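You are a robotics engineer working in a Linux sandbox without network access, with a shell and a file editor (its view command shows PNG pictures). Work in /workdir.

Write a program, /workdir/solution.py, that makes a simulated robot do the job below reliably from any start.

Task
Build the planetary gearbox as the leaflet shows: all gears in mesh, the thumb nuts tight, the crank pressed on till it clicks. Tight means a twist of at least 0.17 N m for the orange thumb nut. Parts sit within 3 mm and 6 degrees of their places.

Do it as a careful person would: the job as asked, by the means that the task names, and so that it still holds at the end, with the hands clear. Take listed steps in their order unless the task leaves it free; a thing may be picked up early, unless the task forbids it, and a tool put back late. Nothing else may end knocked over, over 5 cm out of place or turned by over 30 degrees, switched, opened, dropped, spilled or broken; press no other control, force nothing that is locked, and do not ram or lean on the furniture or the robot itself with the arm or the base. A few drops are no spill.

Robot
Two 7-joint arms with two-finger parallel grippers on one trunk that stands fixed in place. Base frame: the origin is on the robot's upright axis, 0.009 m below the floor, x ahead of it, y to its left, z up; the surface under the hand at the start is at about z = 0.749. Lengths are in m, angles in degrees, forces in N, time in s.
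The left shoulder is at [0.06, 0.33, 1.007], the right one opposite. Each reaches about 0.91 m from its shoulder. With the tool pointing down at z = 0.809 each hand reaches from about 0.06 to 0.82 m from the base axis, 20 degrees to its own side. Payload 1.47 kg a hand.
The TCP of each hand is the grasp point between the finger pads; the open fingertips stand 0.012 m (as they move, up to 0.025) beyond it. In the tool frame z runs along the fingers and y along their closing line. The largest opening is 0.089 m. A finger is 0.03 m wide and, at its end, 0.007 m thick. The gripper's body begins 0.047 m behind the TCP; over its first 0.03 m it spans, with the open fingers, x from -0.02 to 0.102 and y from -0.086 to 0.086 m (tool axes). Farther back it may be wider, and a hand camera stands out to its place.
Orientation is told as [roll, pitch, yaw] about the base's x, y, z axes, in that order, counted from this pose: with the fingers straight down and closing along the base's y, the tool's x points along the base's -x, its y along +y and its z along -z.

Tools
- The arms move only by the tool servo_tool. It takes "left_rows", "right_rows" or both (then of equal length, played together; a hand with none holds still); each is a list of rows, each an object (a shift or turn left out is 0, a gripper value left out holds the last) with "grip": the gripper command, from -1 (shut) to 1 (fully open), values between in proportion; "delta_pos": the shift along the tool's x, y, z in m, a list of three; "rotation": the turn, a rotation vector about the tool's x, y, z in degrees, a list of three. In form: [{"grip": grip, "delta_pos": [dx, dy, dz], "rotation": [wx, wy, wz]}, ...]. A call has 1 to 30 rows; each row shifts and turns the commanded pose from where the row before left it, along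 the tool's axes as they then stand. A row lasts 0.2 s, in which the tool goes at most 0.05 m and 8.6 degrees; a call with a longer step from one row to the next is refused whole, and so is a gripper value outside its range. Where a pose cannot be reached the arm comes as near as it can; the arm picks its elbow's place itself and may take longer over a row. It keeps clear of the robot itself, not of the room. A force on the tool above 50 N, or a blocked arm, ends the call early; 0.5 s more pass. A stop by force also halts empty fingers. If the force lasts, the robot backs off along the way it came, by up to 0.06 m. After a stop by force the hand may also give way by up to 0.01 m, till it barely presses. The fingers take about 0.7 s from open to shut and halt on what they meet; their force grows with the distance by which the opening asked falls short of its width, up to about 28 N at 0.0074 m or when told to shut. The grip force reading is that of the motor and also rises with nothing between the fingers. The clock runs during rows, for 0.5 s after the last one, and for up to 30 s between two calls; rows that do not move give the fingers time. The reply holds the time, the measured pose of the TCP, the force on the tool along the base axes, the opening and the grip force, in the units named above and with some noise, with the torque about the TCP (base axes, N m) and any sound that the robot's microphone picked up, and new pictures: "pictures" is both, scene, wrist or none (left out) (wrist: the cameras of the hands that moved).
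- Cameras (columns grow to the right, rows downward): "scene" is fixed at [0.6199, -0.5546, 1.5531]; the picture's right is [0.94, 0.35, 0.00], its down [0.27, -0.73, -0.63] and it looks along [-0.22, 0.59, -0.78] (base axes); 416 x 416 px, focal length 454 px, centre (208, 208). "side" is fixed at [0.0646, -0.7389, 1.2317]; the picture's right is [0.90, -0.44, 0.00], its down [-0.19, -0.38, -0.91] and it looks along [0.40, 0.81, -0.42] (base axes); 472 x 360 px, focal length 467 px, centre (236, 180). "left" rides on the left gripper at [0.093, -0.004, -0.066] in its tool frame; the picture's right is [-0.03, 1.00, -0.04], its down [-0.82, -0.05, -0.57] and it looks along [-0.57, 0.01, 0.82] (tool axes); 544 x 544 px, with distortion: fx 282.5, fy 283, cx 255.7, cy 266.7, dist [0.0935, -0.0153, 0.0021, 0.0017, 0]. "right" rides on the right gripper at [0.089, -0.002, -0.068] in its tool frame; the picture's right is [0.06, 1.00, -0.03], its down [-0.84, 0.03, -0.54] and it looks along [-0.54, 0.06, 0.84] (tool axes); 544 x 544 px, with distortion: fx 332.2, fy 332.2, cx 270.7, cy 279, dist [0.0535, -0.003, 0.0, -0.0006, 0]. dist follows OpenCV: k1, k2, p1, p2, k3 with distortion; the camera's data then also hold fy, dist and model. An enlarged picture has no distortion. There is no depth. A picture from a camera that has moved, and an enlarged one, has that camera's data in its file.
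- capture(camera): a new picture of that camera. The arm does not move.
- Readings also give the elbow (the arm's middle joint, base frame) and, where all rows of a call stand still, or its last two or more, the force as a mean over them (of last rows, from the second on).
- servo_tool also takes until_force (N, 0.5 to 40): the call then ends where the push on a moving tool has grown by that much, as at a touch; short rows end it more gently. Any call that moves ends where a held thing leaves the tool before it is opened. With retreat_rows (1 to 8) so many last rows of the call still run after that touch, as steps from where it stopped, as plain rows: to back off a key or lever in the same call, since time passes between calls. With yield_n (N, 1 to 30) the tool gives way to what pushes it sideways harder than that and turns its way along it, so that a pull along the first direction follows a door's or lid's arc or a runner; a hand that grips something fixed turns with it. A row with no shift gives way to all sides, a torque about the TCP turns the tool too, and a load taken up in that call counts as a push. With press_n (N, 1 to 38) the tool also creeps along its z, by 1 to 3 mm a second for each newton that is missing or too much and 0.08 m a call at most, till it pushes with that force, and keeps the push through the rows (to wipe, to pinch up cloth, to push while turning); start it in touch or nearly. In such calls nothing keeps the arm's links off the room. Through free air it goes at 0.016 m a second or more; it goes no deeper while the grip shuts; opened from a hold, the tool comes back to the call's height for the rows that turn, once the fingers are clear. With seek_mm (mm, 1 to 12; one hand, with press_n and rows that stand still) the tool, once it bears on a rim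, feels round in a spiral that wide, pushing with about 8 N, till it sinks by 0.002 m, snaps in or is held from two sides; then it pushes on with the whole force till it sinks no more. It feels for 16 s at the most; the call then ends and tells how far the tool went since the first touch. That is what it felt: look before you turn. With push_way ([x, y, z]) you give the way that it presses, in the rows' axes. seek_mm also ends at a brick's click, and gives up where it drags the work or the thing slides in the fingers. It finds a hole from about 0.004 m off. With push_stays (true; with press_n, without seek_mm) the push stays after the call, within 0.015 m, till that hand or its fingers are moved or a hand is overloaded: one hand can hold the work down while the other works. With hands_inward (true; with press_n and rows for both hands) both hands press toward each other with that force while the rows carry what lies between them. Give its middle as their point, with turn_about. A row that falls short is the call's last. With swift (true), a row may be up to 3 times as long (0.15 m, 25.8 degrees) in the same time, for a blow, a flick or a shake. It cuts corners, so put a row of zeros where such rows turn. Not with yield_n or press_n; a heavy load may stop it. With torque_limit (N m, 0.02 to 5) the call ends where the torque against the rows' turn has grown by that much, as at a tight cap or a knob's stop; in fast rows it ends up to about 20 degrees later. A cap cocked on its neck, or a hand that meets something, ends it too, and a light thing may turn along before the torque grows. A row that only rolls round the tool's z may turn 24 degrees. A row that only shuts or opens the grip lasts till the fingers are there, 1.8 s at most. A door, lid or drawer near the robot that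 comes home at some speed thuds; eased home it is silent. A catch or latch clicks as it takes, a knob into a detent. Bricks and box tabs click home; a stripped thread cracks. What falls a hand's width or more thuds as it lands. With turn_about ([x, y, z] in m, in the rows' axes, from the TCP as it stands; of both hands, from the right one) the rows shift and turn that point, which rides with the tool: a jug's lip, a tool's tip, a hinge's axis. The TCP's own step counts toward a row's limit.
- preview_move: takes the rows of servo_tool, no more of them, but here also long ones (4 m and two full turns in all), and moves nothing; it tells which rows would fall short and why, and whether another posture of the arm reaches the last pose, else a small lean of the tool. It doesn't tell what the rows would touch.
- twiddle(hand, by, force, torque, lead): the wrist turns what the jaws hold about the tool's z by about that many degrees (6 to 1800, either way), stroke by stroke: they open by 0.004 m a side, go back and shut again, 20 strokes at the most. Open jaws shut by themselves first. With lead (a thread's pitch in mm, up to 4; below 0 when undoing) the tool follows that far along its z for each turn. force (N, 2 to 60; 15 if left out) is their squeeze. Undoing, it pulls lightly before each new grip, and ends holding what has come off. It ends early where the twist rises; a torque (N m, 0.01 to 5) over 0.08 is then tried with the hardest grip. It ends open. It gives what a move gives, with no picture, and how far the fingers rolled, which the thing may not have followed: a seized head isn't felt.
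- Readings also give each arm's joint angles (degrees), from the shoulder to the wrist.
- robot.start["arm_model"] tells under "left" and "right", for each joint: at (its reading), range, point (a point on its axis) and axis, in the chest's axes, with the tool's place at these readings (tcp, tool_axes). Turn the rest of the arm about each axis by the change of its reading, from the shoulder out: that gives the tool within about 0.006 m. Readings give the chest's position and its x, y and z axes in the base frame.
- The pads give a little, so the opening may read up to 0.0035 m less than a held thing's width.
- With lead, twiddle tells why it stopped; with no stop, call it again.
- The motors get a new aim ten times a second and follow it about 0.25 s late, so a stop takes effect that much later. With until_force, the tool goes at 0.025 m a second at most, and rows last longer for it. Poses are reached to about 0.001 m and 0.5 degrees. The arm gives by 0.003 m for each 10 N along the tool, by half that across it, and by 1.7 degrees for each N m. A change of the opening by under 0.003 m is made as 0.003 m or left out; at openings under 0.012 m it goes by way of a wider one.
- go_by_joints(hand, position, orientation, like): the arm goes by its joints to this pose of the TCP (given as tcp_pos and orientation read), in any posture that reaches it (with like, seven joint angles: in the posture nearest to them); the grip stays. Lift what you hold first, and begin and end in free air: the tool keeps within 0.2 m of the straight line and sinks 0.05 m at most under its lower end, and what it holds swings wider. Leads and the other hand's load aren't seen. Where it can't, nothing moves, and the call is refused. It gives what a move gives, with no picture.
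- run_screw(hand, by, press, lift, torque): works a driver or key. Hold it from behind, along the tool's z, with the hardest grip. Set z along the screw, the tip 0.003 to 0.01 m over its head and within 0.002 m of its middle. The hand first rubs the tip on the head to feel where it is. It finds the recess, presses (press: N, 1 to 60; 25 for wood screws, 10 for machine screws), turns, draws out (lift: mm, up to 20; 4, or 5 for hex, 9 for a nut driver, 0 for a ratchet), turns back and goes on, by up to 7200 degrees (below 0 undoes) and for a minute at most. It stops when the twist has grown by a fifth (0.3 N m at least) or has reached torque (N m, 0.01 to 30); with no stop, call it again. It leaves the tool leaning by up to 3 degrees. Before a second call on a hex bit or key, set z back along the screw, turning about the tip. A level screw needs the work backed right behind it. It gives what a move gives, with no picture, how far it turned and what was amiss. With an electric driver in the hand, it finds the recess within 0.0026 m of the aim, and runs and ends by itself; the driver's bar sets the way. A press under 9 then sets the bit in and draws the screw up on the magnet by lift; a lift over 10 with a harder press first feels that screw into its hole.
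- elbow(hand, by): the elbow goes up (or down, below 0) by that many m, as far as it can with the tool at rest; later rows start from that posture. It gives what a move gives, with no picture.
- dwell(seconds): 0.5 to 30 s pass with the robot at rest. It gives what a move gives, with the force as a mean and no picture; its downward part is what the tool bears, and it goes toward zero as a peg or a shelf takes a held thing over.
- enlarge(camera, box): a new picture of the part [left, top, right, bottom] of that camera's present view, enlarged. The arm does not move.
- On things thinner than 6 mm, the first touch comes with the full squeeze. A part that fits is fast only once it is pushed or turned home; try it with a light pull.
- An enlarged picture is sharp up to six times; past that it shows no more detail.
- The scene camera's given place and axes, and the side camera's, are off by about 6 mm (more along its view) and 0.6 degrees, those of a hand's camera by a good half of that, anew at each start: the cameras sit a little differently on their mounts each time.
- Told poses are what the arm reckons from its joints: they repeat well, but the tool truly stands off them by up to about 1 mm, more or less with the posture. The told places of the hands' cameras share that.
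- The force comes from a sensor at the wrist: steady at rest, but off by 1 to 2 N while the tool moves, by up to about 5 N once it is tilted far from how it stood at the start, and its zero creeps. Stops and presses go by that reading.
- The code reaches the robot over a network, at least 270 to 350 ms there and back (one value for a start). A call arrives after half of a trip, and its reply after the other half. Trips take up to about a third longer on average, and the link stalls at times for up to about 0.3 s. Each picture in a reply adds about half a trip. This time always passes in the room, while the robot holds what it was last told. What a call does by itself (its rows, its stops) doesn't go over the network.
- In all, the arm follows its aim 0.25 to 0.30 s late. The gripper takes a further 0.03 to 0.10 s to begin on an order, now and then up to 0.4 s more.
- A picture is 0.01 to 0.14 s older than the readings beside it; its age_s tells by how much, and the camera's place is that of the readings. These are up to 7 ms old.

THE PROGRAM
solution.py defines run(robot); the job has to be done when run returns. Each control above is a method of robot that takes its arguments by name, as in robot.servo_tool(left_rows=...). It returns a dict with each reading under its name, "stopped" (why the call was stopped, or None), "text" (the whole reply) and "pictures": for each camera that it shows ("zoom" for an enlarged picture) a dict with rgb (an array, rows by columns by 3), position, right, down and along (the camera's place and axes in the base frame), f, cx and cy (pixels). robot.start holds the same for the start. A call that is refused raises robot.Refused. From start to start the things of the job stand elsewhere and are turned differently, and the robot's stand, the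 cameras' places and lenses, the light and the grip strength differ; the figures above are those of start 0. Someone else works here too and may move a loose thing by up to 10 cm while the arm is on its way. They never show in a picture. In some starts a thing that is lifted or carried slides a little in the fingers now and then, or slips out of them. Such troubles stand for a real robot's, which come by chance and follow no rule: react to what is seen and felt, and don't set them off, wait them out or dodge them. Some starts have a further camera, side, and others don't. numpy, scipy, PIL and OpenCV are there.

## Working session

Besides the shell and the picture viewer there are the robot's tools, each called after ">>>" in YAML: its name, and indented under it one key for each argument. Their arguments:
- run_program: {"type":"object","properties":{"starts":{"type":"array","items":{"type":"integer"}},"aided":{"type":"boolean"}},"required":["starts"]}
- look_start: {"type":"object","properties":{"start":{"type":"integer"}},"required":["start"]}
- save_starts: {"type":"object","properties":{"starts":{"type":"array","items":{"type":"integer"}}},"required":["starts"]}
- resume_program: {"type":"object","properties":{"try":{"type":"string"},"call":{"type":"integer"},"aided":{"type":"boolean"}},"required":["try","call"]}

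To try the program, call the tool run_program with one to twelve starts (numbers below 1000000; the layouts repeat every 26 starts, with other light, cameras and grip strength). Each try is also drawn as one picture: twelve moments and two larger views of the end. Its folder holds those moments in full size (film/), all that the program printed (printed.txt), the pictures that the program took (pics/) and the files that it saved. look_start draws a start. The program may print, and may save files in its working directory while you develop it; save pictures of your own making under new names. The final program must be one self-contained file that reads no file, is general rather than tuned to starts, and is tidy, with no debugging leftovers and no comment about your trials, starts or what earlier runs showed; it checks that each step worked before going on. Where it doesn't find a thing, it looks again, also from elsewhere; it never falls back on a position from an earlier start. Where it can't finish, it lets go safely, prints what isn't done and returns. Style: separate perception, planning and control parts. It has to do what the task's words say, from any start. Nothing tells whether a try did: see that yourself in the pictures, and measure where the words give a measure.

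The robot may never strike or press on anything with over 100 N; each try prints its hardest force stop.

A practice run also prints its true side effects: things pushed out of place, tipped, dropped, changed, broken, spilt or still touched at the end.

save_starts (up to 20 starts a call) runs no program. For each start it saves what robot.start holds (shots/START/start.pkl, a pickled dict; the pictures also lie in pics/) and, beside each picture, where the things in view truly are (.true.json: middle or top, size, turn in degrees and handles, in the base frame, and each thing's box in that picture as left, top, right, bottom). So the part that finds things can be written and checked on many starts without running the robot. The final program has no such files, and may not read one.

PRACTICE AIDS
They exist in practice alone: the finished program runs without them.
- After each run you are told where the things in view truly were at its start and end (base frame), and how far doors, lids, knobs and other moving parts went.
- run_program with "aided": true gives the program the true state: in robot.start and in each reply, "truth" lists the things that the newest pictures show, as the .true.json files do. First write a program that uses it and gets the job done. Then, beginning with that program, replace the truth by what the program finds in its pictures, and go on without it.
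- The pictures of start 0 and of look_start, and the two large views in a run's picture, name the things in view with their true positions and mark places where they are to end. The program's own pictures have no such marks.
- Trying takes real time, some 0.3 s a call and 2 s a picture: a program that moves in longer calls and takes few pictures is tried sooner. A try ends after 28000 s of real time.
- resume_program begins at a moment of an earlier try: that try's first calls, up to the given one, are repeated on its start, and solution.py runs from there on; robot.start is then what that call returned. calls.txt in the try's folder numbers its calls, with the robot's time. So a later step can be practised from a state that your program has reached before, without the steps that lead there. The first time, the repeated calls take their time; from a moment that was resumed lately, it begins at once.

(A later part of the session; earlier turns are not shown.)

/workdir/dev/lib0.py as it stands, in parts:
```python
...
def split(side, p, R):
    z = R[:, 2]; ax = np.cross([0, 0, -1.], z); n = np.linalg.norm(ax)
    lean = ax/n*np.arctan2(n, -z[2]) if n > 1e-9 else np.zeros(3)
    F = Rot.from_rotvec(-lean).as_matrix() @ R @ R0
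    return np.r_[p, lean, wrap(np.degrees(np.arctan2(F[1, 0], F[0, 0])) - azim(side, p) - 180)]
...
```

View /workdir/v/seq229.png

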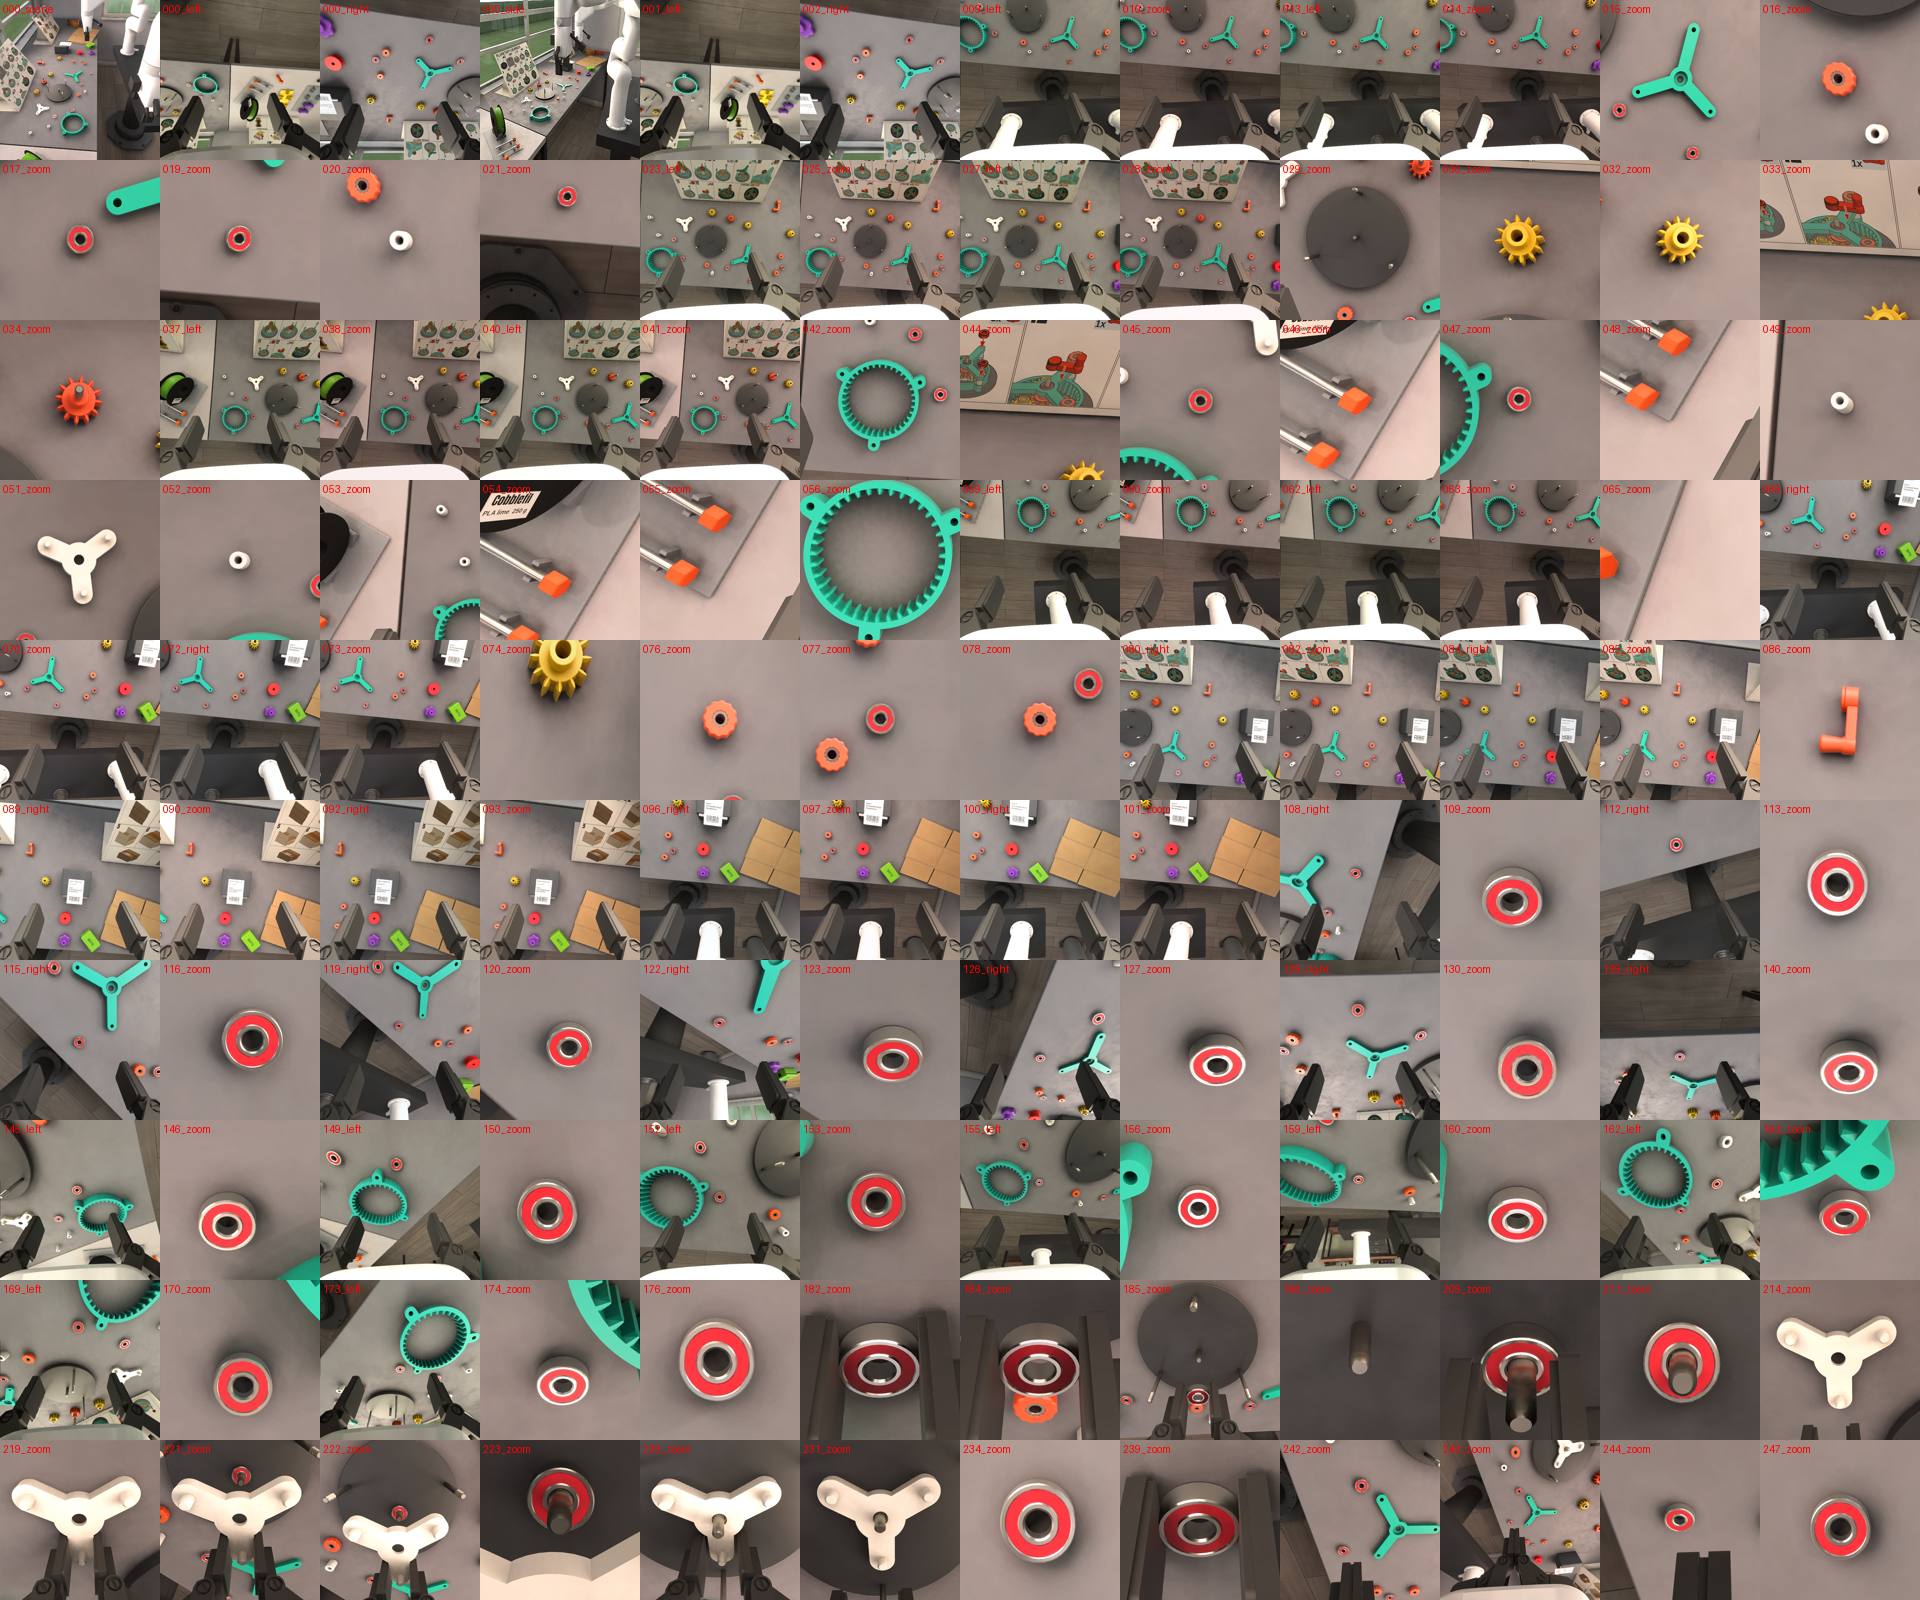

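```bash
cd /workdir && python3 -c "
from PIL import Image, ImageDraw
import glob
ps=sorted(glob.glob('runs/058_start229/pics/*.png'),key=lambda p:int(p.split('/')[-1].split('_')[0]))
ps=[p for p in ps if 279<=int(p.split('/')[-1].split('_')[0])<=466]
W=220
n=9
M=Image.new('RGB',(n*W,((len(ps)+n-1)//n)*W))
for i,p in enumerate(ps):
    im=Image.open(p).convert('RGB').resize((W,W))
    ImageDraw.Draw(im).text((3,3),p.split('/')[-1][:-4],fill=(255,0,0))
    M.paste(im,((i%n)*W,(i//n)*W))
M.save('v/seq229b.png')
"
```

```text
(no output)
```

View /workdir/v/seq229b.png

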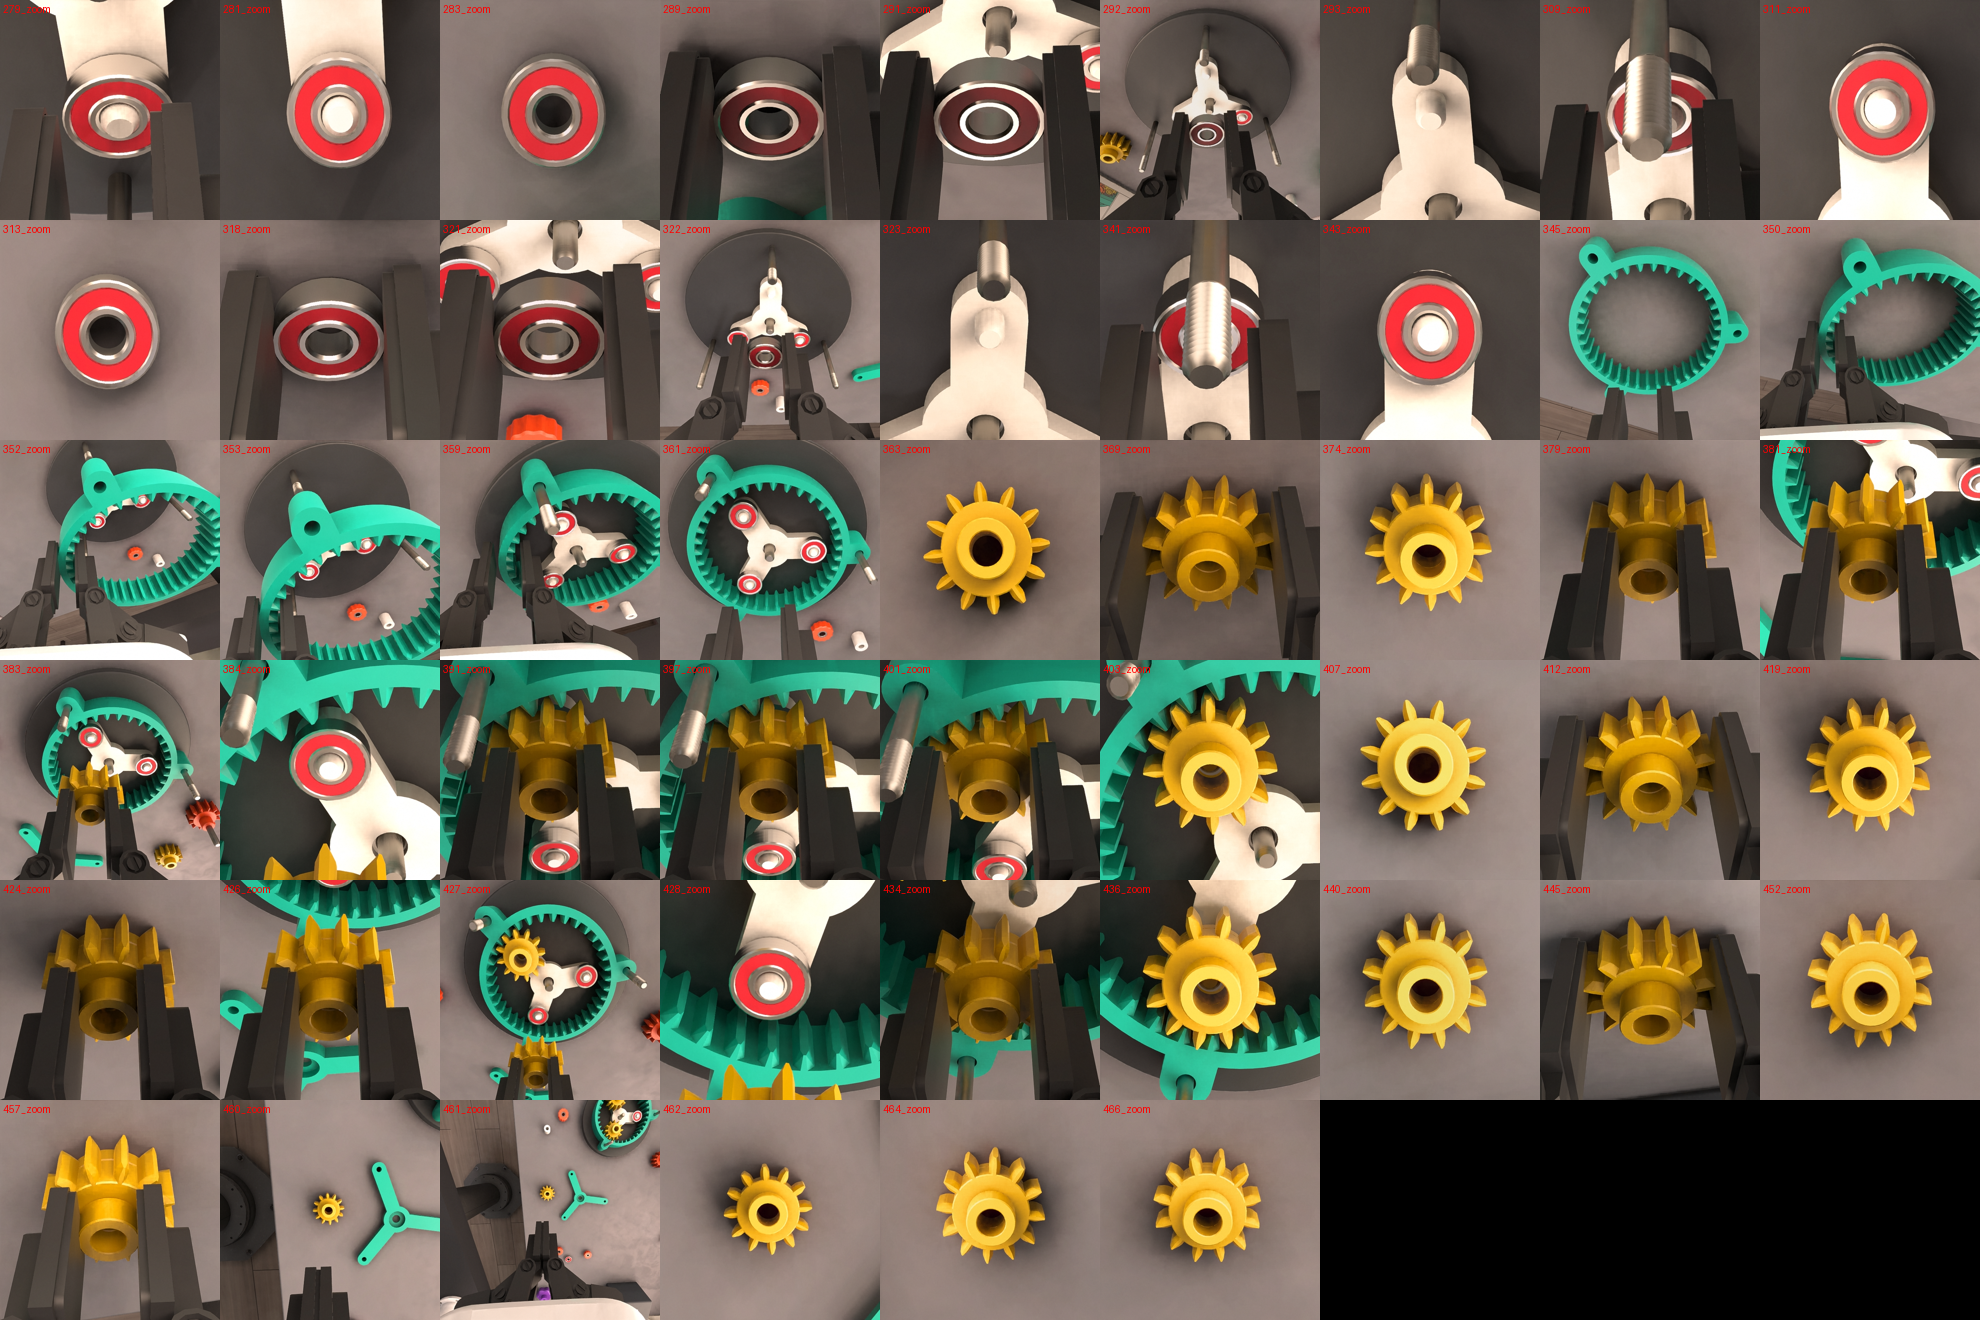

